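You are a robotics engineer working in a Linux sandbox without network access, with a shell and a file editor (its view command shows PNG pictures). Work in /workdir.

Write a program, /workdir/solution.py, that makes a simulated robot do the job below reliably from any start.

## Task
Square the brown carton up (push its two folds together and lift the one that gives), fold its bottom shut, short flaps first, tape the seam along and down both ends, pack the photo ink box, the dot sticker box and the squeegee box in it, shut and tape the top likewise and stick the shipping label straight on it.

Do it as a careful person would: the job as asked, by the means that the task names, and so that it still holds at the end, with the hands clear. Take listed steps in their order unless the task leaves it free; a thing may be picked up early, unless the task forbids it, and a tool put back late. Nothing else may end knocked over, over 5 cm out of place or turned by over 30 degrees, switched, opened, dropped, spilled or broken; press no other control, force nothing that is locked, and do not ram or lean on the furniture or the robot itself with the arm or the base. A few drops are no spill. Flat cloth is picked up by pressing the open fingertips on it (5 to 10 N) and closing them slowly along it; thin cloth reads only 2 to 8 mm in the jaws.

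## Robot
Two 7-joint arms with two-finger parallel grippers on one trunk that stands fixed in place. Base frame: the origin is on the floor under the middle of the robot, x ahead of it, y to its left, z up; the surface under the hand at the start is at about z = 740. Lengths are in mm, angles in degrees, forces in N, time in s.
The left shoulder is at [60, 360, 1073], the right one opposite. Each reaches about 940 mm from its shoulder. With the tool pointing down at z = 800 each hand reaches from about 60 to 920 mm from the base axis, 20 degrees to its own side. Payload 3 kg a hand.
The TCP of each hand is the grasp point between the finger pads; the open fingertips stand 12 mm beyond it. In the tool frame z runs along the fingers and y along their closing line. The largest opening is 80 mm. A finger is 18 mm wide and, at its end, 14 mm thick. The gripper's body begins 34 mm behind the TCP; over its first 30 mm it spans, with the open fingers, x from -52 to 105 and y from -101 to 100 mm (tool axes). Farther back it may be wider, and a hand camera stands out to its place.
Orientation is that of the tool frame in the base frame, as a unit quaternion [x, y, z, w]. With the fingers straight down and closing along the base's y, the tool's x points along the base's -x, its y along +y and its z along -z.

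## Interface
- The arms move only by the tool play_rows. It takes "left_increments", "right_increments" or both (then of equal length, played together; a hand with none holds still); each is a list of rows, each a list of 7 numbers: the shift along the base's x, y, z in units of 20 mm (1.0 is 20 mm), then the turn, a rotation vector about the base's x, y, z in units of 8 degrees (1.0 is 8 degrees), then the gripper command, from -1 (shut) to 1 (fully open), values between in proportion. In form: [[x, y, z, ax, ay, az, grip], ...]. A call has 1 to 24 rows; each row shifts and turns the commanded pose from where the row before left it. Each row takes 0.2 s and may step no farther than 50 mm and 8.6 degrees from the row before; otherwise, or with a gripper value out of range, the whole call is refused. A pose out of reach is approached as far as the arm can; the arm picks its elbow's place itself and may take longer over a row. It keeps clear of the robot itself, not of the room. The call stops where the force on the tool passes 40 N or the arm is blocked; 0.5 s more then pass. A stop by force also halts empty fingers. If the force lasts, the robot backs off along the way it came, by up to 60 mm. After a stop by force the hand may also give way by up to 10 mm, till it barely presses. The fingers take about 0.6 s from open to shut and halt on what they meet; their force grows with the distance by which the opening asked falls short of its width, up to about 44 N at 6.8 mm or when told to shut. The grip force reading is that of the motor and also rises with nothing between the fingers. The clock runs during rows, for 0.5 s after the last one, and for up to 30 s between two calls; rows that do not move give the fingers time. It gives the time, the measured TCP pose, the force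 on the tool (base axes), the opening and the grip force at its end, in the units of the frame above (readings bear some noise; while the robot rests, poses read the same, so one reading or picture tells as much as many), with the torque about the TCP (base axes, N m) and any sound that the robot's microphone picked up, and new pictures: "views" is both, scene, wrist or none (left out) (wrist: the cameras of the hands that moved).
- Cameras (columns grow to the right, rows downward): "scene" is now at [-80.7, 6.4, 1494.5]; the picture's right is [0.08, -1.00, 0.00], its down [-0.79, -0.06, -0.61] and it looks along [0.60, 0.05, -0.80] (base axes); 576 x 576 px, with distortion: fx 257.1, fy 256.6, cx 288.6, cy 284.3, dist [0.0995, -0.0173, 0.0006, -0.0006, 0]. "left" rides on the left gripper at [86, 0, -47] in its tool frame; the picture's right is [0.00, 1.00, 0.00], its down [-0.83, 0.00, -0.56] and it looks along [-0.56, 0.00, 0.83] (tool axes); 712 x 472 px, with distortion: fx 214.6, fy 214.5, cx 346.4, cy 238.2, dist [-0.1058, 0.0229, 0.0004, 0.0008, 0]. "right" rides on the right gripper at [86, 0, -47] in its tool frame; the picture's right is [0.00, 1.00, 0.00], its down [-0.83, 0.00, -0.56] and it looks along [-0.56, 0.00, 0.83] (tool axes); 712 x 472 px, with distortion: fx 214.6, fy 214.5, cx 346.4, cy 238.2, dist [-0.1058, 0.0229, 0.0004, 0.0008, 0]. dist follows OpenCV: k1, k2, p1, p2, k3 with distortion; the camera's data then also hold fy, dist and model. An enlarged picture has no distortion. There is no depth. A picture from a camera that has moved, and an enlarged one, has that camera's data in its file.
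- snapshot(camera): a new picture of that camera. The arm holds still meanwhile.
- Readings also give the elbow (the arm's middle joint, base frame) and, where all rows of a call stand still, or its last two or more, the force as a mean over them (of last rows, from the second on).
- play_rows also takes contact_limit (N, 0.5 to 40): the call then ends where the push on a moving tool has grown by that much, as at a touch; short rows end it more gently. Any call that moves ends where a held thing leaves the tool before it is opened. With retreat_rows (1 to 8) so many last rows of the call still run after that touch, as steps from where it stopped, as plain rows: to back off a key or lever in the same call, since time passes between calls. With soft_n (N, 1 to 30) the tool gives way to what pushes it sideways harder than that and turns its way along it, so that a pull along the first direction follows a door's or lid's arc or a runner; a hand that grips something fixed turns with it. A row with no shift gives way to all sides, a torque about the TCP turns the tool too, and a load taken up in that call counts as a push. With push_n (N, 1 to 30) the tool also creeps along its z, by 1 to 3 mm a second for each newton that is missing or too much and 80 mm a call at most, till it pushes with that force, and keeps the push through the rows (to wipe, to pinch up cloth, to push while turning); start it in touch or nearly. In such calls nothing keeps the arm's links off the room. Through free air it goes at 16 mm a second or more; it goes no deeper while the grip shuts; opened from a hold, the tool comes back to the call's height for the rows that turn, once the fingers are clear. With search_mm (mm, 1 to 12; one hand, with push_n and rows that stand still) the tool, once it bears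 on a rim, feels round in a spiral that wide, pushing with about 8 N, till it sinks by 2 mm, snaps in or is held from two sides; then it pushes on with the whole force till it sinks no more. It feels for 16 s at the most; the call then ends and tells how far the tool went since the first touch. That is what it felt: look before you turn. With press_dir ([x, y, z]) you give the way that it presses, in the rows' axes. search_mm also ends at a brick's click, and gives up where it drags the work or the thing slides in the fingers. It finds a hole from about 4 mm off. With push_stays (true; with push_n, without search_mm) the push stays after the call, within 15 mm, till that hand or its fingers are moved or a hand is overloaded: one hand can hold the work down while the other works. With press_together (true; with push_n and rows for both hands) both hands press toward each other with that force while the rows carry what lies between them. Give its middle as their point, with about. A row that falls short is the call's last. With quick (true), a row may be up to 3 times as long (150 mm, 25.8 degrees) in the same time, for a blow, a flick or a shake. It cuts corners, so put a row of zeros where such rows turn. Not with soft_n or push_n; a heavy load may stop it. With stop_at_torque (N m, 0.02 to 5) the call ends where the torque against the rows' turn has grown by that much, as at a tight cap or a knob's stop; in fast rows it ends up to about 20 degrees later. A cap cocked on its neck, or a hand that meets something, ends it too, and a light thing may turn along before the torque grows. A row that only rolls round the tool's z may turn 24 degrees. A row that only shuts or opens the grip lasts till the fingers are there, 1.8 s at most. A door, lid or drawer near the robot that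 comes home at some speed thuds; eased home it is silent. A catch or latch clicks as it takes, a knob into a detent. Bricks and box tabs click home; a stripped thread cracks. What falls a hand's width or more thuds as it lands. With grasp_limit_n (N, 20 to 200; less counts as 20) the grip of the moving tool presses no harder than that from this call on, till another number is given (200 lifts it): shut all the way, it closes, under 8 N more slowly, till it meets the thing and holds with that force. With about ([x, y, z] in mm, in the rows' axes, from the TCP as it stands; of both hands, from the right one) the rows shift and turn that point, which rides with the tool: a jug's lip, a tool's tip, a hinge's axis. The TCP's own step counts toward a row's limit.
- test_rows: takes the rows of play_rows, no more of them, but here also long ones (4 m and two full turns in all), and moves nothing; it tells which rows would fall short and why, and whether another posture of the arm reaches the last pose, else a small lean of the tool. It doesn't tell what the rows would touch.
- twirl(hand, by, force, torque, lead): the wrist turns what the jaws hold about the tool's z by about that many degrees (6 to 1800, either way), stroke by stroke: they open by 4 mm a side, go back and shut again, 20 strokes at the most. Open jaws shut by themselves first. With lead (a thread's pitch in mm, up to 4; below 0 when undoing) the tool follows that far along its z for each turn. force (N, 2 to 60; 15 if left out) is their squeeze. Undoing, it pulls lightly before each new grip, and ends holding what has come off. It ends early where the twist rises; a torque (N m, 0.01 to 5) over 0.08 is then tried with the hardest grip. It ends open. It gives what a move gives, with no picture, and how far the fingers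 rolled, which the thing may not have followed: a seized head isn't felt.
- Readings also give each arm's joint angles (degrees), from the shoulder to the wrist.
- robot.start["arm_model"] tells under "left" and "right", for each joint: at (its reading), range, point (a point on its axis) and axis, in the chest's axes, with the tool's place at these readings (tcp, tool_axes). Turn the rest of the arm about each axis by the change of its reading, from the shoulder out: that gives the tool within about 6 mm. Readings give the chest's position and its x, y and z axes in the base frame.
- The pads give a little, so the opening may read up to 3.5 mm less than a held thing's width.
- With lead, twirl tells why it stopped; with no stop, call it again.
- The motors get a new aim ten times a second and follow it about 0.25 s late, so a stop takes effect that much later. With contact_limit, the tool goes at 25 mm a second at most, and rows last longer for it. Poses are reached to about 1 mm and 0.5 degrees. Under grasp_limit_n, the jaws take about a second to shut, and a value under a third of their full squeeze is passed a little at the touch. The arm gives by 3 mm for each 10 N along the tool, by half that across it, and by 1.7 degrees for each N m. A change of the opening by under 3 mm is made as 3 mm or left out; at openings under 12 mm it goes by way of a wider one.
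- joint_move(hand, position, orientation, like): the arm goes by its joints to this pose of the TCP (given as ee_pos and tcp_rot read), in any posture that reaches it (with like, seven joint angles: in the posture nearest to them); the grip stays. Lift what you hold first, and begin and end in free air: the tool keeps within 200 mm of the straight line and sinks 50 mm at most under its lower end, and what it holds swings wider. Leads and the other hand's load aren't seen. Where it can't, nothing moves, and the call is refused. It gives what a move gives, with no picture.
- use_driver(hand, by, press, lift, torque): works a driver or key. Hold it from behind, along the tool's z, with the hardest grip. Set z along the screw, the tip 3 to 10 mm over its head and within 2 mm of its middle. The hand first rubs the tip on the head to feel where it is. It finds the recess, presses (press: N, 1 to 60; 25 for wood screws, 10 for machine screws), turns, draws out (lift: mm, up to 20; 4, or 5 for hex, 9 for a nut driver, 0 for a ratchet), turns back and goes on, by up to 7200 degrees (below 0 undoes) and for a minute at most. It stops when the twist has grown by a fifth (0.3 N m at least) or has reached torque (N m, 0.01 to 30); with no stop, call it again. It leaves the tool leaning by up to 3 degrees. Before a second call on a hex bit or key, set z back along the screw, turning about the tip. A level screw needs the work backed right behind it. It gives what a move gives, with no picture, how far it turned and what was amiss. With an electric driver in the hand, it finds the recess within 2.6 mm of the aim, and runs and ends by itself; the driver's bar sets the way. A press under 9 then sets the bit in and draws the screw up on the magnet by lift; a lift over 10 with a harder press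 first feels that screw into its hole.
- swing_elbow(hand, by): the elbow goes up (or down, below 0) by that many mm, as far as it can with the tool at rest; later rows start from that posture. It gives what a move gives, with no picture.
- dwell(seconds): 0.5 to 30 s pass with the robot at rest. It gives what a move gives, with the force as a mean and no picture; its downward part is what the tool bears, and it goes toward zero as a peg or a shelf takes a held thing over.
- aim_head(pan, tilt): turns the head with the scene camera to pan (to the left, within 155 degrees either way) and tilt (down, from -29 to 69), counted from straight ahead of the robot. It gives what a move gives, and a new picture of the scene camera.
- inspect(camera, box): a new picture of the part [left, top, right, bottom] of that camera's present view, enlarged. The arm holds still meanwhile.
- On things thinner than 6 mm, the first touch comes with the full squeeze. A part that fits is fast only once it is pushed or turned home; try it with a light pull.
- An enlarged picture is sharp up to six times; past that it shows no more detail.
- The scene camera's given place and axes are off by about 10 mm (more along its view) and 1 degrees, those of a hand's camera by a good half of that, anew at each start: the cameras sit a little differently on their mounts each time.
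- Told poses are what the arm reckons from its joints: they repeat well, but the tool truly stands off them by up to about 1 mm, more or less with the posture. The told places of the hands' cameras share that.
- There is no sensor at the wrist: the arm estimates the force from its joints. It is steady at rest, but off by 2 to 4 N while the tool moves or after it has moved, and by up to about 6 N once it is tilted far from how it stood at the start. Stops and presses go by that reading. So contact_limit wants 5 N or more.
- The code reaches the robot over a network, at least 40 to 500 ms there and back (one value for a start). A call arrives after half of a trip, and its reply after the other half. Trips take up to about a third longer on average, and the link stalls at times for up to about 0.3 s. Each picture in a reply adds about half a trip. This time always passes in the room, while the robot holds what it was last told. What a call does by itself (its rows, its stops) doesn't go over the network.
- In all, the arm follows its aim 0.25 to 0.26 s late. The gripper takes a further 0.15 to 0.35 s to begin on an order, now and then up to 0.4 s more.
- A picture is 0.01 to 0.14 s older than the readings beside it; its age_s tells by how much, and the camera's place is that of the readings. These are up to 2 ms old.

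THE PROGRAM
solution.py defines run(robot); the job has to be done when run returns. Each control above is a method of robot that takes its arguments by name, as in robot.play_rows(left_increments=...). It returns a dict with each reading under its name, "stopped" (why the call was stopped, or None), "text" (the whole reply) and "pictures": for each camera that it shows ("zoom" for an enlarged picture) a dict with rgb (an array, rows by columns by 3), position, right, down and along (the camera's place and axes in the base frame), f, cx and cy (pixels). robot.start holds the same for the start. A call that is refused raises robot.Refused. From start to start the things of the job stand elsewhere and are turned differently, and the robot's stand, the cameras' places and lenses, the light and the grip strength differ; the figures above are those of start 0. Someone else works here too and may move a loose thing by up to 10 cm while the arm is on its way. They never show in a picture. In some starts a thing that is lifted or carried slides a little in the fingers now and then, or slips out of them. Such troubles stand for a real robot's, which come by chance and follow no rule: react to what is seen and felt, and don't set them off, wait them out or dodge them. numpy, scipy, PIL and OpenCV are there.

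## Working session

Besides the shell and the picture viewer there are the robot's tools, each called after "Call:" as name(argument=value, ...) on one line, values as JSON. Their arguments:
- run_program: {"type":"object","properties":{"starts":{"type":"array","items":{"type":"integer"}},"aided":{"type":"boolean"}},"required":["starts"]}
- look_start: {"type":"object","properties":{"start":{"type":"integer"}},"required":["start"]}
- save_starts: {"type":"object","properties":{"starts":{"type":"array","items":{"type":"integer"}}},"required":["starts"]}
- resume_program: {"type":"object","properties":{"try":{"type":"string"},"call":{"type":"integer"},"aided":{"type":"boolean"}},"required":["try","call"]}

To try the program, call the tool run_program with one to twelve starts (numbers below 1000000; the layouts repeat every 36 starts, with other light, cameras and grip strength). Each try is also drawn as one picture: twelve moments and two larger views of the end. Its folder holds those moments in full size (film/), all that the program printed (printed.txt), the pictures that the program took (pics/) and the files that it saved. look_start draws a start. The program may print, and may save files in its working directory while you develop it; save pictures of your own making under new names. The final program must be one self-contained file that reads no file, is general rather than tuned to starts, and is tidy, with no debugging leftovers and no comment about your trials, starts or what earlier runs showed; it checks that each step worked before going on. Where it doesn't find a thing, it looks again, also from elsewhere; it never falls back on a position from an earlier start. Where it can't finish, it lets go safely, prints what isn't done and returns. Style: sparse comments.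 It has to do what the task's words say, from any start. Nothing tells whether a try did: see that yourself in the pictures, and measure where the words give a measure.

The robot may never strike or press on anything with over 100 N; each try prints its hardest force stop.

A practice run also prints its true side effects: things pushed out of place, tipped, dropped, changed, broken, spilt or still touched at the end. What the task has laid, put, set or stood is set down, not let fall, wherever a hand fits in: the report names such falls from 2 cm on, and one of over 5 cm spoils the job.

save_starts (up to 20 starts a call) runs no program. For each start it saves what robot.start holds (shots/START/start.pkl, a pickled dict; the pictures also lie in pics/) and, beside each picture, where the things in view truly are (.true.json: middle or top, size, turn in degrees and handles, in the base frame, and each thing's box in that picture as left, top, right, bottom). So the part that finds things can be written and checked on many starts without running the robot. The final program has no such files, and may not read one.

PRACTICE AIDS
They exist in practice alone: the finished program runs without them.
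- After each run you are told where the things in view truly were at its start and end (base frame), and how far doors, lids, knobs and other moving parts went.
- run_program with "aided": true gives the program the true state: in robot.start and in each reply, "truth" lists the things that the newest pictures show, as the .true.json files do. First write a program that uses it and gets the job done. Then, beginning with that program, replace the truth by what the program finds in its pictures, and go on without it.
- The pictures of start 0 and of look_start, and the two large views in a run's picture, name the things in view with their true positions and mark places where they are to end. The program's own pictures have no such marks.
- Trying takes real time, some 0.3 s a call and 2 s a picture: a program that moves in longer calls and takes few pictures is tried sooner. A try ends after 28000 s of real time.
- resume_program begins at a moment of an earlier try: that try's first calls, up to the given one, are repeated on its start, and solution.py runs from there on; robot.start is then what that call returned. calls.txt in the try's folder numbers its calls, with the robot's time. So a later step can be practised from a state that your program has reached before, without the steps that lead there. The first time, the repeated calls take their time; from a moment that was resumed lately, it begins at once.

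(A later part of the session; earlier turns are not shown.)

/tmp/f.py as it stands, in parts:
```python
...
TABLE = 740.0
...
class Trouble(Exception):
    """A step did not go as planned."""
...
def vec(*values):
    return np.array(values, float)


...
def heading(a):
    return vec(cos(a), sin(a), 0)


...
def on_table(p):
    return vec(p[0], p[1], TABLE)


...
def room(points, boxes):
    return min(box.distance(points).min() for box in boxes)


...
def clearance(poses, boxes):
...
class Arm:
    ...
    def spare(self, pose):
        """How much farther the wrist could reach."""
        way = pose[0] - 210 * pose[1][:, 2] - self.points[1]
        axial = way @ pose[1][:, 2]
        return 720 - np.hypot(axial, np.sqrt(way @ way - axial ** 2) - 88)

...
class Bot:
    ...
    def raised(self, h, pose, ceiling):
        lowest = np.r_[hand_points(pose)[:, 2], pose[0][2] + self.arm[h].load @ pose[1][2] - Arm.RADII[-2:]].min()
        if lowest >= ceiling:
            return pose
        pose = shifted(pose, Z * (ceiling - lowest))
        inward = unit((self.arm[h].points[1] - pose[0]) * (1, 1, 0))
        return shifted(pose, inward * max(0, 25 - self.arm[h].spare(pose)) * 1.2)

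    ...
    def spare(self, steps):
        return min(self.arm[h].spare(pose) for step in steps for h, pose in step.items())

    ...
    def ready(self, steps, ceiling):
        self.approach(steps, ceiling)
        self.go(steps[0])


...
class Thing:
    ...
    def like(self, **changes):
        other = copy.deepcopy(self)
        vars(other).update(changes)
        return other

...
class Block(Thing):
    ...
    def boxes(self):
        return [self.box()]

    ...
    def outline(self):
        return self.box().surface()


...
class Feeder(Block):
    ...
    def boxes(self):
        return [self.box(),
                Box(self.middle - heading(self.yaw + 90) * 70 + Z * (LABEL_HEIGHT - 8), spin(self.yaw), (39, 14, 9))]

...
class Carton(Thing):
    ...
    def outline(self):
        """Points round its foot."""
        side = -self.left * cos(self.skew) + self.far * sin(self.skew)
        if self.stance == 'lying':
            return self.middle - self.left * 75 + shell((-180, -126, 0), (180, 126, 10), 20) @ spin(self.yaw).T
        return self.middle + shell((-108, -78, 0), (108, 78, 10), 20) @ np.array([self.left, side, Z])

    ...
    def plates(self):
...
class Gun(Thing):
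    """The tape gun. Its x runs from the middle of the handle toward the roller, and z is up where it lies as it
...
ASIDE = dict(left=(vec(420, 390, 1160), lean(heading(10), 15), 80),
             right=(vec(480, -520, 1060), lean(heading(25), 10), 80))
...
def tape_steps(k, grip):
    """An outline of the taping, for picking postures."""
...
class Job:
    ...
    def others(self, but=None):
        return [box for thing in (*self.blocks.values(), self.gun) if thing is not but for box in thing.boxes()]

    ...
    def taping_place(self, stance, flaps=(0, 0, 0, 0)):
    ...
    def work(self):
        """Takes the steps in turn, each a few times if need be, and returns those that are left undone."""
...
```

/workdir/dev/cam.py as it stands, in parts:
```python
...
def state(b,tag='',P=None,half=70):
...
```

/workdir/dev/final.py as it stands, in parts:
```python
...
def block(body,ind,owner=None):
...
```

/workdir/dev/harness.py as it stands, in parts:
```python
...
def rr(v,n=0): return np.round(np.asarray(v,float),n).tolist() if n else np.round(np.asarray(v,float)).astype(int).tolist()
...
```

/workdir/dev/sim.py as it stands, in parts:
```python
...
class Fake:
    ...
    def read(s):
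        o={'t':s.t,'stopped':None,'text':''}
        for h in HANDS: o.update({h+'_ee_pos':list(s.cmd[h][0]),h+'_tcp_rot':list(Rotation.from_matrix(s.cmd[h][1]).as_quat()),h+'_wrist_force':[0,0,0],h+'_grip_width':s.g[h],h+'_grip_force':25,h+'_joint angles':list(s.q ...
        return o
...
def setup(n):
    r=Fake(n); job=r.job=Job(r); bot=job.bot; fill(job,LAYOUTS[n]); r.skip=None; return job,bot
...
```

```bash
cd /workdir; cat src/10_arm.py
```

```text
class Arm:
    """Kinematics of one arm for many postures at once, with balls for its bulk."""
    RADII=vec(*[60]*8,35,35,60,60,46,46,46,26,26,26,26,20,20,26,26,50,25)
    BENDS=np.vstack([np.zeros(7),np.random.default_rng(0).uniform(-1,1,(40,7))*(60,50,60,30,60,50,30)])
    CORES=np.r_[RADII[:-4],12,12,RADII[-2:]]
    EMPTY=np.array([(0,0,-150)]*2)
    def __init__(self,model,chest,side):
        self.side=side; self.zero=np.array(model['at']); self.low,self.high=(np.array(model['range'])+(5.0,-5.0)).T
        self.points=np.array(model['point'])+chest; self.axes=np.array([unit(a) for a in model['axis']])
        self.tcp=np.array(model['tcp'])+chest; self.tool=Rotation.from_matrix(np.array(model['tool_axes']).T).as_matrix()
        self.load=Arm.EMPTY
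        self.cross=[np.cross(np.eye(3),a) for a in self.axes]
        self.seeds=self.low+(self.high-self.low)*np.random.default_rng(0).uniform(0.12,0.88,(90,7))
    def forward(self,q):
        n=len(q); R=np.tile(np.eye(3),(n,1,1)); t=np.zeros((n,3)); points,axes=np.empty((2,n,7,3))
        angle=(q-self.zero)[:,:,None,None]; s,c=sin(angle),1-cos(angle)
        for i,K in enumerate(self.cross):
            points[:,i]=R@self.points[i]+t; axes[:,i]=R@self.axes[i]
            R=R+R@(s[:,i]*K+c[:,i]*(K@K)); t=points[:,i]-R@self.points[i]
        return R@self.tcp+t,R@self.tool,points,axes
    def solve(self,pose,q,rounds):
        """Least joint motion toward a pose; a joint at its end stays there."""
        for k in range(rounds+1):
            state=p,R,points,axes=self.forward(q)
            miss=np.hstack([(pose[0]-p)/1000,Rotation.from_matrix(pose[1]@R.transpose(0,2,1)).as_rotvec()])
            if k==rounds: return q,norm(miss*[1000,1000,1000,300,300,300]),state
            J=np.concatenate([np.cross(axes,p[:,None]-points)/1000,axes],2)
            for _ in range(2):
                change=(J@np.linalg.solve(J.transpose(0,2,1)@J+1e-5*np.eye(6),miss[...,None]))[...,0]
                stuck=np.where(change>0,q>=self.high,q<=self.low); J[stuck]=0
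                if not stuck.any(): break
            q=np.clip(q+np.degrees(change*np.minimum(1,0.4/(abs(change).max(1,keepdims=True)+1e-9))),self.low,self.high)
    def postures(self,pose,q):
        kept=[]; seeds=np.vstack([q,self.seeds])
        for rounds in (22,8):
            found,miss,_=self.solve(pose,seeds,rounds)
            for x in found[(miss<2)&(abs(found[:,[0,2]]).max(1)<140)]:
                if not kept or abs(x-kept).max(1).min()>7: kept.append(x)
            if not kept: break
            seeds=np.repeat(kept,3,0); seeds+=np.random.default_rng(0).normal(0,16,seeds.shape)
        return np.array(kept).reshape(-1,7)
    def balls(self,state):
        p,R,P,W=state; W=W*np.where(np.arange(7)%2,1,-self.side)[:,None]
        C=[P[:,2]-k*W[:,2] for k in (220,150,80)]+[P[:,3]+k*W[:,3] for k in (-60,0,60)]+[P[:,4]-k*W[:,4] for k in (300,220)]
        C+=[P[:,4]-k*W[:,4]-75*W[:,5] for k in (150,80)]+[P[:,5]+k*W[:,5] for k in (-70,10)]+[P[:,6]-k*W[:,6] for k in (160,95,30)]
        C+=[p+R@vec(0,y,-70) for y in (-75,-25,25,75)]+[p+R@vec(90,0,-68),p+R@vec(-35,0,-68),p+R@vec(0,28,-12),p+R@vec(0,-28,-12)]+[p+R@x for x in self.load]
        return np.stack(C,1)
    def comfort(self,q,state):
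        """Degrees left to the joint limits; less where the shoulder is wound up, the arm stretched or the elbow near the table or the head's post."""
        elbow=state[2][:,3]; stretch=norm(state[2][:,5]-state[2][:,1]); limits=4+np.minimum(q-self.low,self.high-q).min(1)
        return np.min([limits,8+(135-abs(q[:,[0,2]]).max(1))/2,720-stretch,q[:,3]-20,(elbow[:,2]-930)/5,(norm(elbow[:,:2]-(-110,0))-160)/3],0)
    def spare(self,pose):
        """How much farther the wrist could reach."""
        way=pose[0]-210*pose[1][:,2]-self.points[1]; axial=way@pose[1][:,2]
        return 720-np.hypot(axial,np.sqrt(way@way-axial**2)-88)
    def follow(self,poses,q):
        score=np.full(len(q),30.0); trace=[]
        for pose in poses:
            was=q; q,miss,state=self.solve(pose,q,3); trace.append(self.balls(state))
            score=np.min([score,self.comfort(q,state),np.where(miss>3,-50,99),(50-abs(q-was).max(1))/2],0)
        return q,score,np.stack(trace,1)

def apart(a,b):
    """Score for the gap between two arms' ball traces."""
    a,b,radii=a[...,:-4,:],b[...,:-4,:],Arm.RADII[:-4]
    square=(a*a).sum(-1)[...,None]+(b*b).sum(-1)[...,None,:]-2*a@np.swapaxes(b,-1,-2)
    return ((np.sqrt(abs(square))-radii[:,None]-radii).min((-3,-2,-1))-10)/1.5

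def dense(steps,held):
    """Closely spaced poses of both hands along steps, each a dict of poses by hand."""
    path={h:[steps[0].get(h,held[h])] for h in HANDS}
    for step in steps[1:]:
        glides={h:Glide(path[h][-1],step.get(h,path[h][-1])) for h in HANDS}
        n=int(max(g.steps(40,10) for g in glides.values()))+1
        for h,g in glides.items(): path[h]+=[g.at(k/n) for k in range(1,n+1)]
    return path

class Way:
    """One arm's way to the start of a path: a glide or joint moves, and the postures these end in."""
    def __init__(self,glide,postures,cost,score,transit):
        self.glide,self.postures,self.cost,self.score,self.transit=glide,postures,cost,score,transit
        self.trace=self.end=None

class Plan:
    def __init__(self,score,value,rise,entry,ways,order):
        self.score,self.value,self.rise,self.entry,self.ways,self.order=score,value,rise,entry,ways,order
        self.elbow_room=apart(ways['left'].trace,ways['right'].trace)

class Bot:
    """Moves the two arms by absolute poses (place, axes, opening)."""
    def __init__(self,robot):
        self.robot=robot; self.last=start=robot.start
        self.arm={h:Arm(start['arm_model'][h],np.array(start['chest position']),SIDE[h]) for h in HANDS}
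        self.aim={h:self.pose(h) for h in HANDS}
        self.room=[]
    def pose(self,h): return np.array(self.last[h+'_ee_pos']),Rotation.from_quat(self.last[h+'_tcp_rot']).as_matrix(),self.width(h)
    def width(self,h): return self.last[h+'_grip_width']
    def force(self,h): return np.array(self.last[h+'_wrist_force'])
    def squeeze(self,left): return (self.force('left')-self.force('right'))@left/2
    def joints(self,h): return np.array(self.last[h+'_joint angles'])
    def balls(self,h): return self.arm[h].balls(self.arm[h].forward(self.joints(h)[None]))[0]

    def play(self,steps,**options):
        """One row for each step. Returns whether a touch, where one is asked for, ended the move."""
        rows={h:[] for h in steps[0]}
        for step in steps:
            for h,(p,R,opening) in step.items():
                twist=Rotation.from_matrix(R@self.aim[h][1].T).as_rotvec(degrees=True)
                rows[h].append(np.r_[(p-self.aim[h][0])/20,twist/8,np.clip(opening/40-1,-1,1)].tolist()); self.aim[h]=p,R,opening
        for i in range(0,len(steps),24):
            try:
                self.last=self.robot.play_rows(**{h+'_increments':rows[h][i:i+24] for h in rows},**options)
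                fault=self.last['stopped'] or next((str(v) for k,v in self.last.items() if 'out of reach' in k),None)
                touched='contact_limit' in options and bool(self.last['stopped']) and 'left the tool' not in fault
            except self.robot.Refused as refusal: fault,touched=str(refusal),False
            if fault:
                for h in rows: self.aim[h]=self.pose(h)[:2]+self.aim[h][2:]
                if touched: return True
                raise Trouble(fault)
        return False
    def sweep(self,glides,step=45,swing=8.4,hold=0,**options):
        need=max(g.steps(step,swing) for g in glides.values()); n=1 if need*step<=6 else 3
        while np.diff(np.r_[0,ease(n)]).max()*need>1: n+=1
        return self.play([{h:g.at(k) for h,g in glides.items()} for k in np.r_[ease(n),np.ones(hold)]],**options)
    def go(self,poses,**options): return self.sweep({h:Glide(self.aim[h],pose) for h,pose in poses.items()},**options)
    def settle(self,poses,**options):
        """The same, and later moves make up for what the unloaded arms fell short by."""
        self.go(poses,hold=1,**options)
        for h in poses: self.aim[h]=self.pose(h)[:2]+self.aim[h][2:]
    def grip(self,h,opening,**options): self.go({h:shifted(self.aim[h],0,opening)},hold=2,**options)

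    def raised(self,h,pose,ceiling):
        lowest=np.r_[hand_points(pose)[:,2],pose[0][2]+self.arm[h].load@pose[1][2]-Arm.RADII[-2:]].min()
        if lowest>=ceiling: return pose
        pose=shifted(pose,Z*(ceiling-lowest)); inward=unit((self.arm[h].points[1]-pose[0])*(1,1,0))
        return shifted(pose,inward*max(0,25-self.arm[h].spare(pose))*1.2)
    def free(self,trace):
        """Score for the gap between ball traces and the room."""
        gap=(trace[...,:15,2]-Arm.RADII[:15]-TABLE).min((-2,-1))
        for box in self.room: gap=np.minimum(gap,(box.distance(trace)-Arm.CORES).min((-2,-1)))
        return gap/1.5
    def passable(self,trace,ceiling,slack):
        dip=(trace[...,2]-Arm.RADII)[...,6:].min((-2,-1))-ceiling
        return np.minimum(self.free(trace)+slack,40+dip)
    def ways(self,h,rise,entry,ceiling):
        """Glides and joint moves from the rise to the entry, one for each posture there."""
        arm=self.arm[h]; q=self.joints(h)[None]
        if entry is None: return [Way(None,q,0,30,self.balls(h)[None].repeat(11,0))]
        up=Glide(self.aim[h],rise); q=arm.follow([up.at(k) for k in np.linspace(0,1,6)],q)[0]; out=[]
        slack=max(0,20-arm.comfort(q,arm.forward(q))[0]); fade=np.linspace(1,0,11)
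        for long_way in (False,True):
            glide=Glide(rise,entry,long_way); n=10*(int(glide.steps(40,10)/10)+1)
            if abs(glide.roll)<300:
                end,score,trace=arm.follow([glide.at(k/n) for k in range(n+1)],q); trace=trace[0,::n//10]
                out.append(Way(glide,end,long_way,min(score[0]+min(slack,15)*(score[0]>0),self.passable(trace,ceiling,slack)),trace))
        ends=arm.postures(entry,q); stops=np.vstack([ends,arm.postures(rise,q)[::2]])
        for end in ends:
            middle=(q+end)/2
            for vias in (middle,np.vstack([middle+Arm.BENDS,stops])):
                lines=end+(q-end)*fade[:,None]+(vias-middle)[:,None]*(1-abs(2*fade-1))[:,None]; state=arm.forward(lines.reshape(-1,7))
                traces=arm.balls(state).reshape(len(vias),11,-1,3); comfort=arm.comfort(lines.reshape(-1,7),state).reshape(-1,11)
                scores=np.minimum((comfort+slack*fade).min(1),self.passable(traces,ceiling,slack))
                wander=norm(state[0].reshape(-1,11,1,3)-np.linspace(rise[0],entry[0],11)).min(2).max(1)
                costs=2+np.maximum(wander-100,0)/25+norm(vias-q)/80+norm(vias-end)/80; i=(np.minimum(scores,18)-costs).argmax()
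                if scores[i]>min(comfort[0,-1],15)-2 and wander[i]<130: break
            out.append(Way(None,lines[i,[5,10] if i else [10]],costs[i],scores[i],traces[i]))
        return out
    def options(self,h,ways,poses):
        ends,scores,traces=self.arm[h].follow(poses,np.array([way.postures[-1] for way in ways]))
        for way,end,score,trace in zip(ways,ends,np.minimum(scores,self.free(traces)),traces):
            way.end,way.score,way.trace=end,min(way.score,score),trace
        return ways
    def best_trace(self,h,poses):
        """Score and ball trace of the arm's best posture for a path, from wherever."""
        starts=self.arm[h].postures(poses[0],self.joints(h))
        if not len(starts): return -50,None
        _,scores,traces=self.arm[h].follow(poses,starts); scores=np.minimum(scores,self.free(traces))
        return scores.max(),traces[scores.argmax()]
    def plan(self,steps,ceiling,later=None):
        """Picks postures for the hands in the first step that last through all steps.

        The hands get there above the ceiling. Later steps are those that the left arm
        goes on to without a break, while the right one starts anew."""
        rise={h:self.raised(h,self.aim[h],ceiling) for h in steps[0]}
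        entry={h:self.raised(h,steps[0][h],ceiling) for h in steps[0]}
        path=dense([entry]+steps,self.aim)
        ways={h:self.options(h,self.ways(h,rise.get(h),entry.get(h),ceiling),path[h]) for h in HANDS}
        if later:
            path=dense(later,{h:path[h][-1] for h in HANDS}); right=self.best_trace('right',path['right'])[1]
            _,scores,traces=self.arm['left'].follow(path['left'],np.array([way.end for way in ways['left']]))
            if right is not None: scores=np.minimum(scores,apart(traces,right))
            for way,score in zip(ways['left'],np.minimum(scores,self.free(traces))): way.score=min(way.score,score)
        best=None; shortlist=[sorted(ways[h],key=lambda way:way.cost-min(way.score,20))[:12] for h in HANDS]
        for a,b in itertools.product(*shortlist):
            if best and min(a.score,b.score,20)-a.cost-b.cost<=best.value: continue
            orders=[(min(apart(a.transit,b.transit[:1]),apart(a.transit[-1:],b.transit),20),HANDS),
                    (min(apart(a.transit[:1],b.transit),apart(a.transit,b.transit[-1:]),20),HANDS[::-1])]
            if a.glide and b.glide: orders.insert(0,(min(apart(a.transit,b.transit),20),None))
            passing,order=max(orders,key=lambda o:o[0])
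            score=min(a.score,b.score,passing,apart(a.trace,b.trace)); value=score-a.cost-b.cost
            if not best or value>best.value: best=Plan(score,value,rise,entry,dict(left=a,right=b),order)
        return best
    def enter(self,plan):
        """Takes the hands over the ceiling to above the first step of a plan."""
        if plan is None or plan.score<0: raise Trouble('no posture fits the move')
        if any(norm(plan.rise[h][0]-self.aim[h][0])>1 for h in plan.rise): self.go(plan.rise)
        if plan.order is None: self.sweep({h:plan.ways[h].glide for h in HANDS})
        for h in plan.order or ():
            if plan.ways[h].glide: self.sweep({h:plan.ways[h].glide})
            elif h in plan.entry:
                for posture in plan.ways[h].postures: self.swing(h,posture)
    def swing(self,h,posture,splits=2):
        """A joint move, in parts where the tool would stray far from the straight line or the robot finds no way."""
        q=self.joints(h); p,R=self.arm[h].forward(np.array([q,(q+posture)/2,posture]))[:2]
        whole=not splits or norm(p[1]-(p[0]+p[2])/2)<140
        if whole:
            try: self.last=self.robot.joint_move(hand=h,position=p[2].tolist(),orientation=Rotation.from_matrix(R[2]).as_quat().tolist(),like=posture.tolist())
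            except self.robot.Refused as refusal:
                if not splits: raise Trouble(str(refusal)) from None
                whole=False
        if not whole: self.swing(h,(q+posture)/2,splits-1); self.swing(h,posture,splits-1)
        self.aim[h]=self.pose(h)[:2]+self.aim[h][2:]
        if self.last['stopped']: raise Trouble(self.last['stopped'])
    def best(self,choices,ceiling,good=10):
        """Plans (steps, note) pairs in turn until one is good; returns the best plan and its note."""
        plans=[]
        for steps,note in choices:
            plans.append((self.plan(steps,ceiling),note))
            if plans[-1][0].score>=good: break
        return max(plans,key=lambda x:x[0].score,default=(None,None))
    def spare(self,steps): return min(self.arm[h].spare(pose) for step in steps for h,pose in step.items())
    def approach(self,steps,ceiling,later=None):
        """Takes the hands to above the first step; if that is a tight fit, by way of their places aside."""
        plan=self.plan(steps,ceiling,later); empty={h:ASIDE[h] for h in steps[0] if self.aim[h][2]>0}
        if plan.score<min(6,plan.elbow_room) and empty:
            detour=self.plan([empty],ceiling)
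            if detour.score>plan.score: self.enter(detour); plan=self.plan(steps,ceiling,later)
        self.enter(plan)
    def ready(self,steps,ceiling): self.approach(steps,ceiling); self.go(steps[0])
```

```bash
cd /workdir; grep -n "look 3[5-9][0-9]\|look 4[0-2][0-9]\|TROUBLE\|^==" runs/080_start188/dev.txt | sed -n 18,60p | cut -c1-170; cat runs/080_start188/printed.txt; cat src/30_poses.py
```

```text
317:== pack dot sticker box call 350 real 1533 upr [593.7, -309.1] yaw-53.6 sk93 [-72, -59, -62, -59]
321:   look 355 squeegee box [706.9, -51.1] yaw165.6 moved [0, 0] -1 | 89/0 sure err[-0.9, -0.1] -0.4 tilt0
324:   look 359 squeegee box [706.8, -51.0] yaw165.6 moved [0, 0] 0 | 107/0 sure err[-0.8, -0.1] -0.4 tilt0
326:   look 363 squeegee box [707.8, -51.0] yaw165.6 moved [1, 0] 0 | 121/0 sure err[-1.7, -0.4] -0.4 tilt0
334:   look 372 upr [593.7, -309.0] yaw-53.7 sk93 [-72, -58, -62, -59] moved [0, 0] 0 | 152/0 sure err[1.9, 0.1] -0.7 sk0 fl[2, 2, 0, 0] tilt90
342:== pack squeegee box call 379 real 1588 upr [593.7, -309.0] yaw-53.7 sk93 [-72, -58, -62, -59]
347:   look 385 upr [592.6, -308.0] yaw-53.4 sk92 [-76, -62, -62, -57] moved [-1, 1] 0 | 221/0 sure err[0.0, -0.3] -0.4 sk-0 fl[-3, -1, 0, 1] tilt90
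351:   look 391 upr [521.4, -207.2] yaw-54.7 sk92 [-76, -61, -62, -58] moved [-71, 101] -1 | 284/0 sure err[0.7, 0.6] 0.3 sk-0 fl[-2, -1, 0, 0] tilt90
352:   TROUBLE 391 fold_short a short flap still stands
361:== recover call 399 real 1638 upr [522.0, -208.1] yaw-54.8 sk92 [-77, -61, -62, -59]
365:   look 404 upr [521.2, -207.3] yaw-54.5 sk92 [-76, -61, -62, -58] moved [-1, 1] 0 | 270/0 sure err[1.1, 0.6] 0.5 sk-0 fl[-3, -1, 0, 0] tilt90
369:   look 410 upr [451.5, -105.3] yaw-55.8 sk92 [-74, -60, -62, -58] moved [-70, 102] -1 | 266/0 sure err[0.5, 0.2] 0.2 sk-1 fl[-3, -1, 0, 0] tilt90
370:   TROUBLE 410 fold_short a short flap still stands
379:== recover call 418 real 1682 upr [452.2, -106.2] yaw-55.9 sk93 [-75, -60, -62, -58]
383:   look 423 upr [451.4, -104.8] yaw-55.8 sk92 [-73, -60, -61, -58] moved [-1, 1] 0 | 263/0 sure err[0.1, 0.4] 0.2 sk-1 fl[-2, -1, 0, 0] tilt90
387:   look 429 upr [456.4, -111.8] yaw-55.7 sk92 [65, 65, -61, -58] moved [5, -7] 0 | 223/0 sure err[0.1, 0.4] 0.3 sk-0 fl[-4, 5, 0, 0] tilt90
388:== fold_short call 429 real 1712 upr [456.4, -111.8] yaw-55.7 sk92 [65, 65, -61, -58]
401:== slide <<run_path>.Carton object at 0x7f3344f2f850> call 444 real 1744 upr [565.9, -216.7] yaw-69.8 sk93 [65, 65, -62, -58]
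422:== fold_long call 471 real 1804 upr [568.9, -216.8] yaw-67.5 sk93 [90, 90, 86, 91]
435:== take_gun call 488 real 1847 upr [568.9, -216.8] yaw-67.5 sk93 [90, 90, 86, 91]
459:== tape call 512 real 1922 upr [568.9, -216.8] yaw-67.5 sk93 [90, 90, 86, 91]
469:== park_gun call 520 real 1940 upr [568.9, -216.8] yaw-67.5 sk93 [90, 90, 86, 91]
480:== check_tape call 526 real 1950 upr [570.4, -217.3] yaw-67.1 sk93 [90, 90, 85, 91]
524:== label call 579 real 2058 upr [569.5, -214.6] yaw-67.3 sk93 [90, 90, 84, 91]
526:== return_gun call 582 real 2063 upr [569.5, -214.6] yaw-67.3 sk93 [90, 90, 84, 91]
[279 pack] Trying to pack the dot sticker box: stopped in row 5 (right hand): the held thing left the tool; the commanded pose is now the measured one
[391 fold_short] Trying to shut and tape the top: a short flap still stands
[410 fold_short] Trying to shut and tape the top: a short flap still stands
The carton is packed, taped and labelled.
t 974.6 real 2076

# --- Hand poses; k is the carton ---
def both(pose): return {h:pose(h) for h in HANDS}
def right_only(poses): return [dict(right=pose) for pose in poses]

def camera_hand(target,toward,tilt,distance):
    """The hand's camera looks at the target from that far, tipped from the vertical toward a level direction."""
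    R=lean(toward,tilt-34)
    return target-distance*(toward*sin(tilt)-Z*cos(tilt))-R@vec(86,0,-47),R,80

ASIDE=dict(left=(vec(420,390,1160),lean(heading(10),15),80),right=(vec(480,-520,1060),lean(heading(25),10),80))

def drag_hands(k,z): return dict(left=(k.middle+k.left*55+Z*z,lean(-k.left,8),0),right=(k.middle-k.left*180+Z*z,lean(k.left,0,False),0))

def fold_hands(k,angle,squeeze=None,z=0,lag=False):
    """A fingertip edge in the crease of each fold of the lying carton, where a squeeze opens it best; the right one carries its fold up."""
    u=-k.left; x=80*np.clip((angle-25)/65,0,1)**1.3; late=np.clip((angle-45)/45,0,1); early=np.interp(angle,[14,45],[1,0])
    if squeeze is None: squeeze=np.interp(angle,[8,25,40],[9,3,0])
    if lag: x,late,early=80,1,0
    tilt=4+30*late+2*(1-early); L,R=lean(u,tilt),lean(-u,18*early-4,False)
    left=k.middle+u*(x+0.8*squeeze-105)+Z*(1.9+18*sin(tilt)+np.interp(angle,[2,6,30],[0,2,3])+z)
    right=k.middle+u*(x-1.2*squeeze+105+150*cos(angle))+Z*(150*sin(angle)-3+6.3*early-8*late+z)
    return dict(left=(left-12*L[:,2]+9*L[:,0],L,50),right=(right-12*R[:,2]-9*R[:,0],R,50))

def pinch_hands(k,opening=0,z=0,out=75):
    """Each hand on one long flap of the upturned carton."""
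    wall=75*(k.far*sin(k.skew)-k.left*cos(k.skew))+1.75*k.far
    return both(lambda h:(k.middle-SIDE[h]*(wall-k.left*out)+Z*(240+z),lean(-k.left*SIDE[h],28),opening))

def short_hands(k,x,z):
    """The back of a finger x inside each short flap's crease."""
    def hand(h):
        inward=-SIDE[h]*k.left; R=frame(inward*sin(10)-Z*cos(10),-k.far)
        return k.at(0,0,z-4.5)+inward*(x-105)-40*(inward*cos(10)+Z*sin(10))-12*R[:,2],R,80
    return both(hand)

def hold_hand(k,z): return tip(k.at(0,-42,z),lean(k.far,8),80)
def far_hand(k,across,z): return tip(k.at(70,across,z),lean(spin(np.interp(across,[65,150],[45,60]))@-k.far,45))
def near_hand(k,across,z): return tip(k.at(-50,-across,z),lean(k.far,np.interp(across,[135,170],[12,2])))
def straddle_hand(k,z): return tip(k.at(52,0,z),lean(spin(45)@-k.far,45),70)
def beside_hand(k,z): return tip(k.at(40,60,z),lean(spin(25)@-k.far,40))

def long_arc(angle):
    """(across, height) of a fingertip that folds a long flap in from this angle."""
    flared=[(165,22),(158,22),(150,22),(141,27),(133,32),(120,42),(107,52)] if angle<-8 else [(130,57),(118,57),(106,57)]
    return flared+[(95,57),(85,57),(75,55),(65,50),(56,41),(49,31),(44,20),(40,9),(38,2),(38,-1)]

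def long_steps(k):
    """An outline of the folding of the long flaps, for picking postures."""
    far,near=long_arc(k.flaps[2]),long_arc(k.flaps[3])
    steps=[dict(left=far_hand(k,*far[0]),right=hold_hand(k,100)),dict(right=hold_hand(k,-21))]+[dict(left=far_hand(k,*p)) for p in far[::3]]
    steps+=right_only([hold_hand(k,100),near_hand(k,near[0][0],90),near_hand(k,*near[0]),near_hand(k,*near[-1])])
    return steps+[dict(left=straddle_hand(k,-6))]

def gun_hand(k,grip,along,up,pitch,pry=0):
    """The right hand's pose for the roller's axle over the seam, with the handle ahead and pitched up. The hand is pitched more by the angle that the gun pries the jaws."""
    x=-cos(pitch)*k.left-sin(pitch)*Z; y=-sin(pitch)*k.left+cos(pitch)*Z; axes=np.column_stack([x,y,np.cross(x,y)])
    return k.at(along,0,up+1.75)+axes@(grip[0]-Gun.ROLLER),axes@spin(-pry)@grip[1],0

def roller_hand(k,grip,run,pitch,press,pry=0,drag=2):
    """The same for a point run mm along the tape from mid seam, aimed so that the yielding arm presses with that force."""
    end=np.sign(run); over=abs(run)-108.5; normal=heading(90-end*90*np.clip(over/20,0,1))[:2]
    axle=vec(end*min(abs(run),108.5),-max(over-20,0))+12*normal
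    force=press*normal-drag*vec(normal[1],-normal[0])
    lever=200*vec(-sin(pitch),cos(pitch))-33*vec(cos(pitch),sin(pitch))
    along,up=axle-0.25*(force-(0,3.5))-4.4e-5*(force@lever-315*cos(pitch))*lever
    return gun_hand(k,grip,along,up,pitch,pry)

def tape_steps(k,grip):
    """An outline of the taping, for picking postures."""
    first=[(-150,20,92),(-112,-52,97),(-112,5,97),(-105,9,80),(-40,10,80)]; rest=[(110,9,75),(135,14,60),(130,-4,24),(114,-58,20),(195,-10,55),(170,70,75),(0,90,85)]
    steps=right_only(gun_hand(k,grip,*p) for p in first)+[dict(left=p) for p in (straddle_hand(k,25),beside_hand(k,20),beside_hand(k,-8))]
    return steps+right_only(gun_hand(k,grip,*p) for p in rest)

def lay_gun_poses(gun,side):
    """The gun hangs by its end; the hand tips it so that it won't stand on its roller, and draws it out flat."""
    toward=heading(gun.yaw)
    arc=[(100,375,0),(250,345,45),(250,295,45),(200,277,45),(140,247,45),(80,195,45),(35,130,45),(8,60,30),(0,20,30),(0,2,30)]
    return [(gun.at(Gun.END)+toward*x+Z*z,lean(toward,tilt,side),0) for x,z,tilt in arc]

def clamp_hands(middle,yaw,turned,tilt,squeeze):
    """Both hands' open fingertips on the end walls of a carton that is turned about its seam."""
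    up=turn(-heading(yaw),turned)@Z
    def hand(h):
        inward=SIDE[h]*heading(yaw); R=frame(inward*cos(tilt)-up*sin(tilt),-up)
        return middle-inward*(108.5-squeeze+9*abs(sin(tilt)))-12*R[:,2],R,80
    return both(hand)

def flare_hands(k,long,angle,z=0):
    """A finger inside each short or each long flap; of the long ones the left hand takes the near one."""
    def hand(h):
        out,R=SIDE[h]*k.left,lean(k.far,0)
        early=np.interp(angle,[-8,35],[1,0])*long
        if long: out,R=(-k.far,lean(-k.left,38,False)) if h=='left' else (k.far,turn(k.left,-10)@lean(k.left,12))
        point=k.at(15*long+12*early*SIDE[h],0,3.5*long-3.25)+out*(106.75-30*long+54*sin(angle)-2*cos(angle))+Z*(54*cos(angle)+2*sin(angle)+9*abs(R[2,0])+z)
        return point+40*R[:,1]*np.sign(R[:,1]@out)-12*R[:,2],R,80
    return both(hand)

def label_hand(point,toward,pitch,side,opening):
    """The fingers point toward a level direction and down, one above the other, with the camera on that side."""
    z=toward*cos(pitch)-Z*sin(pitch)
    return point-12*z,frame(z,side*np.cross(Z,toward)),opening

def feeder_hand(feeder,side,x,z,opening=0):
    toward=heading(feeder.yaw+90)
    return label_hand(feeder.middle+toward*(x-82)+Z*(LABEL_HEIGHT+z),toward,40,side,opening)

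def lay_hand(k,side,along,z,pitch=45,opening=0): return label_hand(k.at(along,-36,z),-k.left,pitch,side,opening)
def dab_hand(k,along,z): return tip(k.at(along+8,-36,z),lean(k.left,25),30)

def lifted(grasp,slant,height,opening=None): return shifted(grasp,Z*height+slant*max(height-22,0),opening)

def block_hand(block,angle,tilt,offset=0,roll=0,camera_low=False):
    """A grasp from above, with the fingers tipped toward that angle from the block's length and that far from its middle."""
    toward=heading(block.yaw+angle); R=turn(toward,roll)@lean(toward,tilt,camera_low)
    depth=min(14+27*abs(sin(roll)),block.size[2]-3-9*sin(tilt)-50*abs(sin(roll)))
    return block.middle+Z*(block.base+block.size[2]-depth)+heading(block.yaw+squared(angle))*offset-12*R[:,2],R,80
```

```bash
cd /workdir; grep -n -A10 "def fold_short" runs/080_start188/solution.py; grep -n -A7 "def short_hands" runs/080_start188/solution.py; sed -n 343,352p runs/080_start188/dev.txt | cut -c1-330;  sed -n 380,388p runs/080_start188/dev.txt | cut -c1-330; grep -h "== pack squeegee" runs/08[03]*/dev.txt | awk '{print $(NF-3),$(NF-2),$(NF-1),$NF}' | tr '\n' ' '
```

```text
969:    def fold_short(self):
970-        """Folds both short flaps at once and past flat, so that they stay low."""
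971-        k=self.carton; bot=self.bot
972-        arc=[(-25,58),(-16,58),(-4,56),(8,52),(20,45),(30,35),(36,22),(38,8),(36,-4),(32,-13),(28,-19),(25,-22)]
973-        if k.flaps[:2].min()<-8: arc=[(-98,20),(-86,20),(-76,30),(-61,44),(-43,53)]+arc
974-        back=[(25,-15),(25,0),(25,20),(20,50),(10,90),(0,110)]
975-        self.hover(k,lambda:[short_hands(k,*p) for p in arc[::3]+back[-1:]])
976-        bot.play([short_hands(k,*p) for p in arc[1:]]); bot.play([short_hands(k,*p) for p in back])
977-        k.flaps[:2]=65; self.look(k)
978-        expect(k.flaps[:2].min()>40,'a short flap still stands')
979-
487:def short_hands(k,x,z):
488-    """The back of a finger x inside each short flap's crease."""
489-    def hand(h):
490-        inward=-SIDE[h]*k.left; R=frame(inward*sin(10)-Z*cos(10),-k.far)
491-        return k.at(0,0,z-4.5)+inward*(x-105)-40*(inward*cos(10)+Z*sin(10))-12*R[:,2],R,80
492-    return both(hand)
493-
494-def hold_hand(k,z): return tip(k.at(0,-42,z),lean(k.far,8),80)
   plan 20 ('right', 'left') l:g20 r:j20
380 join t633 fold_short:975 r[556, -166, 1036] e[0.4, -0.1, 0.2] F[0, 0, 1] M[0.2, 0.26, 0.24] w79.9 q[-16, -7, 36, 135, 10, 38, 52]  
381 join t636 fold_short:975 r[738, -506, 956] e[-0.3, -0.2, 0.0] F[1, -2, 0] M[0.22, 0.2, 0.11] w79.9 q[-33, 40, 26, 81, -10, 70, -44]  
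382 play t640 fold_short:975 l[448, -111, 955] e[-0.8, 0.8, -0.6] F[2, 1, 0] M[-0.2, 0.16, -0.06] w79.9 q[44, 14, 7, 121, -2, 34, 88]  
   look 385 upr [592.6, -308.0] yaw-53.4 sk92 [-76, -62, -62, -57] moved [-1, 1] 0 | 221/0 sure err[0.0, -0.3] -0.4 sk-0 fl[-3, -1, 0, 1] tilt90
386 play t643 fold_short:975 l[447, -111, 866] e[-0.2, 0.7, 0.6] F[0, 1, 0] M[-0.27, 0.07, -0.02] w79.9 q[47, 24, 3, 122, -2, 23, 89] r[739, -504, 865] e[0.3, 0.2, -0.1] F[0, -2, 0] M[0.26, -0.04, 0.03] w79.9 q[-32, 46, 24, 83, -12, 62, -44]  
387 play t647 fold_short:976 l[520, -209, 824] e[0.1, 1.4, 0.9] F[3, 2, -1] M[-0.42, 0.24, -0.04] w79.9 q[49, 46, 3, 91, -3, 33, 89] r[665, -406, 823] e[0.2, -0.2, 0.3] F[0, -1, 2] M[0.18, -0.04, -0.01] w79.9 q[-30, 37, 25, 108, -11, 45, -37]  
388 play t649 fold_short:976 l[506, -189, 955] e[0.2, 1.2, 0.1] F[2, 0, -2] M[-0.31, 0.12, 0.13] w79.9 q[48, 29, 3, 98, -2, 42, 88] r[680, -425, 956] e[-0.2, 0.3, 0.6] F[0, -1, 0] M[0.27, 0.03, -0.01] w79.9 q[-34, 26, 30, 102, -6, 61, -40]  
   look 391 upr [521.4, -207.2] yaw-54.7 sk92 [-76, -61, -62, -58] moved [-71, 101] -1 | 284/0 sure err[0.7, 0.6] 0.3 sk-0 fl[-2, -1, 0, 0] tilt90
   TROUBLE 391 fold_short a short flap still stands
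   plan 11 ('left', 'right') l:j11 r:g22
419 join t699 fold_short:975 l[315, 97, 955] e[0.0, 0.3, 0.0] F[0, 1, 0] M[-0.31, -0.02, -0.07] w79.9 q[-8, -43, 60, 162, 57, 47, 40]  
420 play t701 fold_short:975 r[588, -308, 954] e[-1.3, 0.7, -0.8] F[0, -2, -1] M[0.3, -0.17, 0.06] w79.9 q[-33, 10, 37, 126, 3, 52, -32]  
   look 423 upr [451.4, -104.8] yaw-55.8 sk92 [-73, -60, -61, -58] moved [-1, 1] 0 | 263/0 sure err[0.1, 0.4] 0.2 sk-1 fl[-2, -1, 0, 0] tilt90
424 play t705 fold_short:975 l[314, 97, 866] e[-0.1, -0.6, 0.4] F[0, 1, 1] M[-0.22, -0.02, 0.08] w79.9 q[-24, -21, 83, 162, 66, 22, 33] r[588, -307, 864] e[-1.1, 0.0, -0.7] F[-1, -1, 1] M[0.28, -0.12, 0.12] w79.9 q[-32, 22, 36, 127, -7, 40, -27]  
425 play t709 fold_short:976 l[386, -8, 829] e[2.5, -4.1, 5.5] F[6, -10, 13] M[-0.59, -0.18, 0.17] w79.9 q[-67, -33, 124, 139, 72, 27, 32] r[517, -204, 823] e[-2.3, 1.2, 0.1] F[-2, 2, 2] M[0.1, -0.18, 0.19] w79.9 q[-22, 22, 36, 138, -7, 28, -16]  
426 play t711 fold_short:976 l[369, 15, 955] e[0.5, -0.9, -0.4] F[2, 1, -1] M[-0.29, 0.07, -0.08] w79.9 q[-26, -28, 77, 146, 48, 39, 48] r[533, -226, 955] e[-1.2, 0.3, -0.1] F[-1, -1, 0] M[0.3, -0.02, 0.07] w79.9 q[-31, 2, 44, 134, 10, 48, -28]  
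   look 429 upr [456.4, -111.8] yaw-55.7 sk92 [65, 65, -61, -58] moved [5, -7] 0 | 223/0 sure err[0.1, 0.4] 0.3 sk-0 fl[-4, 5, 0, 0] tilt90
== fold_short call 429 real 1712 upr [456.4, -111.8] yaw-55.7 sk92 [65, 65, -61, -58]
[-64, -59, -63, -61] [-58, -57, -61, -58] [-60, -62, -64, -59] [-72, -58, -62, -59] [-65, -68, -66, -61] [-62, -60, -61, -59] [-57, -60, -62, -59] [-59, -61, -63, -60] [-63, -59, -61, -59] [-64, -59, -62, -60] [-61, -60, -63, -60] [-62, -60, -63, -61] [-60, -58, -62, -59] [-63, -60, -62, -58] [-58, -57, -61, -58] [-62, -57, -63, -58] [-53, -53, -62, -59] [-62, -61, -63, -59] [-64, -57, -64, -58] [-65, -61, -62, -61] [-58, -58, -62, -57] [-59, -59, -63, -58] [-60, -57, -63, -60] [-61, -57, -62, -58] 
```

```bash
cd /workdir; export OMP_NUM_THREADS=1 OPENBLAS_NUM_THREADS=1; cp -r src bak084; time python3 dev/sim.py 9 2>&1 | cut -c1-150; cat src/00_base.py | sed -n 1,200p | grep -n -A14 "def clearance\|def room\|def hand_points"
```

```text
drag[20 m27 g79 e0 ldot23 j0] t10 cpu2.4 [25, 46, 16, 90, -14, 38, -11] [5, 42, 1, 93, -1, 45, 63]
tidy[(re:squ 15 (rake[71, -55] (re:dot 20 20 (re:pho 20 20 m15 g80 e0 llab8 j2] t83 cpu18.9 [0, 23, 43, 128, -26, 38, -110] [-18, -20, -5, 143, 8, 50,
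open_up[17 m26 g99 e0 ltable3 j0] t110 cpu1.9 [20, 37, 20, 99, -15, 36, -11] [2, 55, -8, 68, 4, 55, 52]
stand[10 m13 g99 e0 rtable4 j1] t134 cpu1.6 [-8, -46, 3, 150, 1, 61, 4] [53, 30, -44, 88, 22, 71, 63]
square[9 m9 g40 e0 99 j0] t158 cpu1.6 [15, 12, 28, 120, 6, 23, -22] [11, 53, -8, 44, 31, 96, -116]
fold_short[20 m16 g46 e0 99 j0] t169 cpu1.9 [19, 13, 16, 111, 1, 47, 66] [29, 33, -29, 81, 25, 76, -37]
fold_long[18 m24 g46 e0 llab78 j2] t202 cpu3.0 [-25, 73, 73, 96, -34, 41, -61] [43, 9, -38, 111, 13, 52, -33]
take_gun[10 20 m10 g99 e0 rtable6 j2] t235 cpu1.5 [-25, 73, 73, 96, -34, 41, -61] [-56, 45, 54, 81, -10, 55, -61]
tape[18 m20 g37 e0 99 j2] t290 cpu1.8 [-40, 66, 85, 95, -27, 73, -79] [-66, 65, 102, 120, -103, 38, -137]
park_gun[17 m17 g99 e0 rtable25 j2] t309 cpu0.7 [-40, 66, 85, 95, -27, 73, -79] [-34, 61, 38, 70, -7, 42, -63]
check_tape[20 m32 g99 e0 99 j0] t315 cpu1.2 [-43, 27, 79, 123, -31, 40, -5] [-30, 47, 50, 72, -19, 80, -107]
flip[19 m19 g99 e0 gun34 j2] t347 cpu3.3 [37, 18, 5, 119, 131, 14, 39] [-24, 58, 29, 57, 18, 102, 54]
flare[18 20 20 m21 g47 e0 lpho36 j1] t392 cpu3.7 [19, -48, -18, 149, -19, 64, 21] [-19, 48, 54, 79, -27, 62, -92]
pack_all[20 19 20 20 20 20 20 18 20 m18 g99 e0 rlab32 j0] t475 cpu6.8 [19, -48, -18, 149, -19, 64, 21] [-49, 28, 68, 122, -35, 38, -174]
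fold_short[20 m21 g42 e0 gun70 j0] t488 cpu1.3 [40, 21, 0, 111, 4, 39, 70] [-20, 32, 27, 95, -6, 62, -27]
slide_top[20 m35 g99 e0 llab16 j1] t505 cpu1.5 [44, 17, -6, 122, 95, 15, 71] [-15, 47, 19, 71, 23, 88, 54]
fold_long[14 m26 g46 e0 llab4 j2] t540 cpu2.1 [-19, 72, 63, 96, -23, 34, -71] [-23, 11, 30, 120, -1, 40, -24]
take_gun[20 m24 g99 e0 rtable25 j0] t554 cpu0.5 [-19, 72, 63, 96, -23, 34, -71] [-45, 38, 38, 81, 6, 55, -69]
tape[16 m17 g37 e0 llab44 j2] t609 cpu1.8 [-36, 62, 74, 99, -20, 63, -87] [-67, 75, 99, 127, -118, 42, -132]
park_gun[17 m17 g99 e0 rtable25 j2] t628 cpu0.8 [-36, 62, 74, 99, -20, 63, -87] [-34, 61, 38, 70, -7, 42, -63]
check_tape[20 m36 g99 e0 99 j0] t633 cpu1.2 [-23, 23, 55, 126, -24, 28, -11] [-33, 48, 49, 82, -21, 70, -106]
label[20 m31 g24 e0 llab9 j1] t704 cpu2.5 [-33, 34, 61, 127, -92, -1, -44] [-43, 38, 60, 104, -10, 64, -103]
return_gun[8 m8 g99 e0 rtable6 j0] t723 cpu0.6 [-33, 34, 61, 127, -92, -1, -44] [-15, 63, 12, 69, 45, 12, 67]
78:def room(points,boxes): return min(box.distance(points).min() for box in boxes)
79-
80-def disc(middle,radius,half): return np.array([middle+radius*heading(a)+Z*z for a in range(0,360,15) for z in (-half,half)])
81-
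82-def shell(low,high,pitch):
83-    axes=[np.linspace(a,b,int((b-a)/pitch)+2) for a,b in zip(low,high)]
84-    points=np.stack(np.meshgrid(*axes),-1).reshape(-1,3)
85-    return points[((points==low)|(points==high)).any(1)]
86-
87-# --- Arms ---
88-FINGER=shell((-9,0,-37),(9,1,12),7)
89-PALM=np.vstack([shell((-21,-101,-100),(21,101,-35),12),shell((-31,-45,-110),(31,45,-70),15),shell((-52,-15,-85),(-30,15,-48),10),
90-                shell((75,-14,-85),(105,14,-56),10),shell((21,-6,-80),(75,6,-62),12),
91-                [44*heading(a)-Z*z for a in range(0,360,20) for z in range(110,230,15)]])
92-
93:def hand_points(pose):
94-    finger=FINGER.copy(); finger[:,1]=pose[2]/2+finger[:,1]*np.interp(finger[:,2],[-37,12],[25,14])
95-    return pose[0]+np.vstack([finger,finger*(1,-1,1),PALM])@pose[1].T
96-
97:def clearance(poses,boxes):
98-    points=np.vstack([np.zeros((0,3))]+[hand_points(pose) for pose in poses]); gap=40
99-    for box in boxes:
100-        near=points[abs((points-box.middle)@box.axes[:,2])<box.half[2]+gap]
101-        gap=box.distance(near).min(initial=gap)
102-    return gap
real	1m4.204s
user	1m3.118s
sys	0m0.665s
```

```bash
cd /workdir; cat > dev/mc.py <<'E'
# mc.py first last [kind]: crowding trials with the fake planner; a box is displaced when a hand comes for it
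LIB=1
exec(open('/workdir/dev/sim.py').read())
def trial(seed,verbose=False,state=None):
    rng=np.random.default_rng(seed); n=seed%36; job,bot=setup(n); r=bot.robot; log=[]; r.skip=None
    bot.ready([ASIDE],job.ceiling); home=copy.deepcopy((r.q,r.cmd,r.g,bot.aim,bot.last))
    def rest(): r.q,r.cmd,r.g,bot.aim,bot.last=copy.deepcopy(home)
    def where(x): return '%d,%d,%d'%((x.middle-job.corner)@job.along,(x.middle-job.corner)@job.back,x.yaw)
    worst={}
    def near(tag,v):
        worst[tag]=min(worst.get(tag,99),v)
    class Lazy:
        def __init__(s,tag): s.tag=tag
        def __enter__(s):
            def play(steps,**o):
                for st in steps:
                    for h,p in st.items(): bot.aim[h]=p
                low=[p for st in steps[::2]+steps[-1:] for p in st.values() if p[0][2]<TABLE+200]
                if low: near(s.tag,clearance(low,[x for b in job.blocks.values() for x in b.boxes()]))
                near(s.tag+'reach',bot.spare(steps)+5)
            def approach(steps,ceiling,later=None):
                for h,p in steps[0].items(): bot.aim[h]=bot.raised(h,p,ceiling)
            bot.play,bot.approach=play,approach; bot.best=lambda ch,*a:(None,next(iter(ch))[1])
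        def __exit__(s,*a):
            del bot.play,bot.approach,bot.best; rest(); near(s.tag+'foot',room(job.carton.outline(),job.others()))
    def lazy(name,*a):
        with Lazy(name): getattr(Job,name)(job,*a)
    job.drag=lambda:lazy('drag')
    left=[int(rng.integers(0,4)) if state is None else -1]
    def mover(block):
        left[0]-=1
        if left[0]!=-1: return
        for _ in range(200):
            b=block.like(middle=block.middle+heading(rng.uniform(0,360))*rng.uniform(30,100)); o=b.outline()-job.corner
            if room(b.outline(),job.others(block)+job.carton.plates())>2 and room(job.carton.outline(),b.boxes())>2 and (o@job.along).min()>0 and (o@job.back).min()>0 and (o@job.back).max()<480: break
        block.middle=b.middle; log.append('MOVE %s %s'%(block.name[:3],where(block))); raise Trouble('moved')
    pick,stroke=job.pick,job.stroke
    def picking(h,block,*a): mover(block); r.skip=block.name; log.append('pick %s %s'%(h[0],block.name[:3])); pick(h,block,*a)
    def stroking(block,t,shift):
        enter=bot.enter
        def entering(plan): mover(block); enter(plan)
        r.skip=block.name; bot.enter=entering
        try: stroke(block,t,shift)
        finally: del bot.enter
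        log.append('tow %s%s'%(block.name[:3],rr([shift@job.along,shift@job.back])))
    job.pick,job.stroke=picking,stroking
    def soft(c,why):
        if not c and 'fingers' not in why and 'bear' not in why: raise Trouble(why)
    globals()['expect']=soft
    job.open_up,job.stand,job.square=[functools.partial(lazy,x) for x in ('open_up','stand','square')]
    job.flip,job.flare=[functools.partial(lazy,x) for x in ('flip','flare')]
    def shut():
        k=job.carton; lazy('fold_short'); goal=job.taping_place(k.stance,k.flaps)
        if not k.near(goal,14,4): lazy('slide',goal)
        lazy('fold_long')
        with Lazy('tape'):
            for st in tape_steps(k,Gun.GRIP): bot.play([st])
    job.shut=shut; job.recover=rest
    if state:
        for name,v in state.items():
            x=job.carton if name=='carton' else job.blocks[name]; x.middle,x.yaw=on_table(vec(*v)),v[2]
    steps=job.steps()[1:7]; job.steps=lambda:list(steps)
    globals()['print']=lambda *a:log.append('!'+str(a[0]).split(': ')[-1]); t0=time.time()
    try: undone=job.work()
    finally: del globals()['print']
    bad={k:round(v) for k,v in worst.items() if v<3}
    if r.near[0]<2: bad['hand']=(round(r.near[0]),r.near[1])
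    return '%d L%d %s %s %ds | %s'%(seed,n,'FAIL' if undone else 'ok',bad or '',time.time()-t0,'; '.join(log))
if __name__=='__main__':
    from multiprocessing import Pool
    if sys.argv[1]=='297': print(trial(9,state={'carton':(614,-156,-51),'photo ink box':(587,23,-91),'dot sticker box':(449,13,-79),'squeegee box':(790,-7,50)}))
    else:
        seeds=[int(a) for a in sys.argv[1].split(',')] if len(sys.argv)<3 else range(int(sys.argv[1]),int(sys.argv[2]))
        for line in Pool(2).imap(trial,seeds): print(line,flush=True)
E
export OMP_NUM_THREADS=1 OPENBLAS_NUM_THREADS=1; python3 dev/mc.py 297 & python3 dev/mc.py 0,9; wait
```

```text
0 L0 ok {'open_upfoot': -1} 16s | pick r pho; pick r dot; pick r squ
9 L9 ok {'open_up': -1} 40s | tow squ[71, -55]; MOVE dot 167,219,93; !moved; pick l dot; pick l pho; pick r pho; pick r dot; pick r squ
9 L9 FAIL {'dragfoot': 2} 43s | !the photo ink box is hemmed in; !the photo ink box is hemmed in; !the photo ink box is hemmed in; !the photo ink box is hemmed in; !the photo ink box is hemmed in
```

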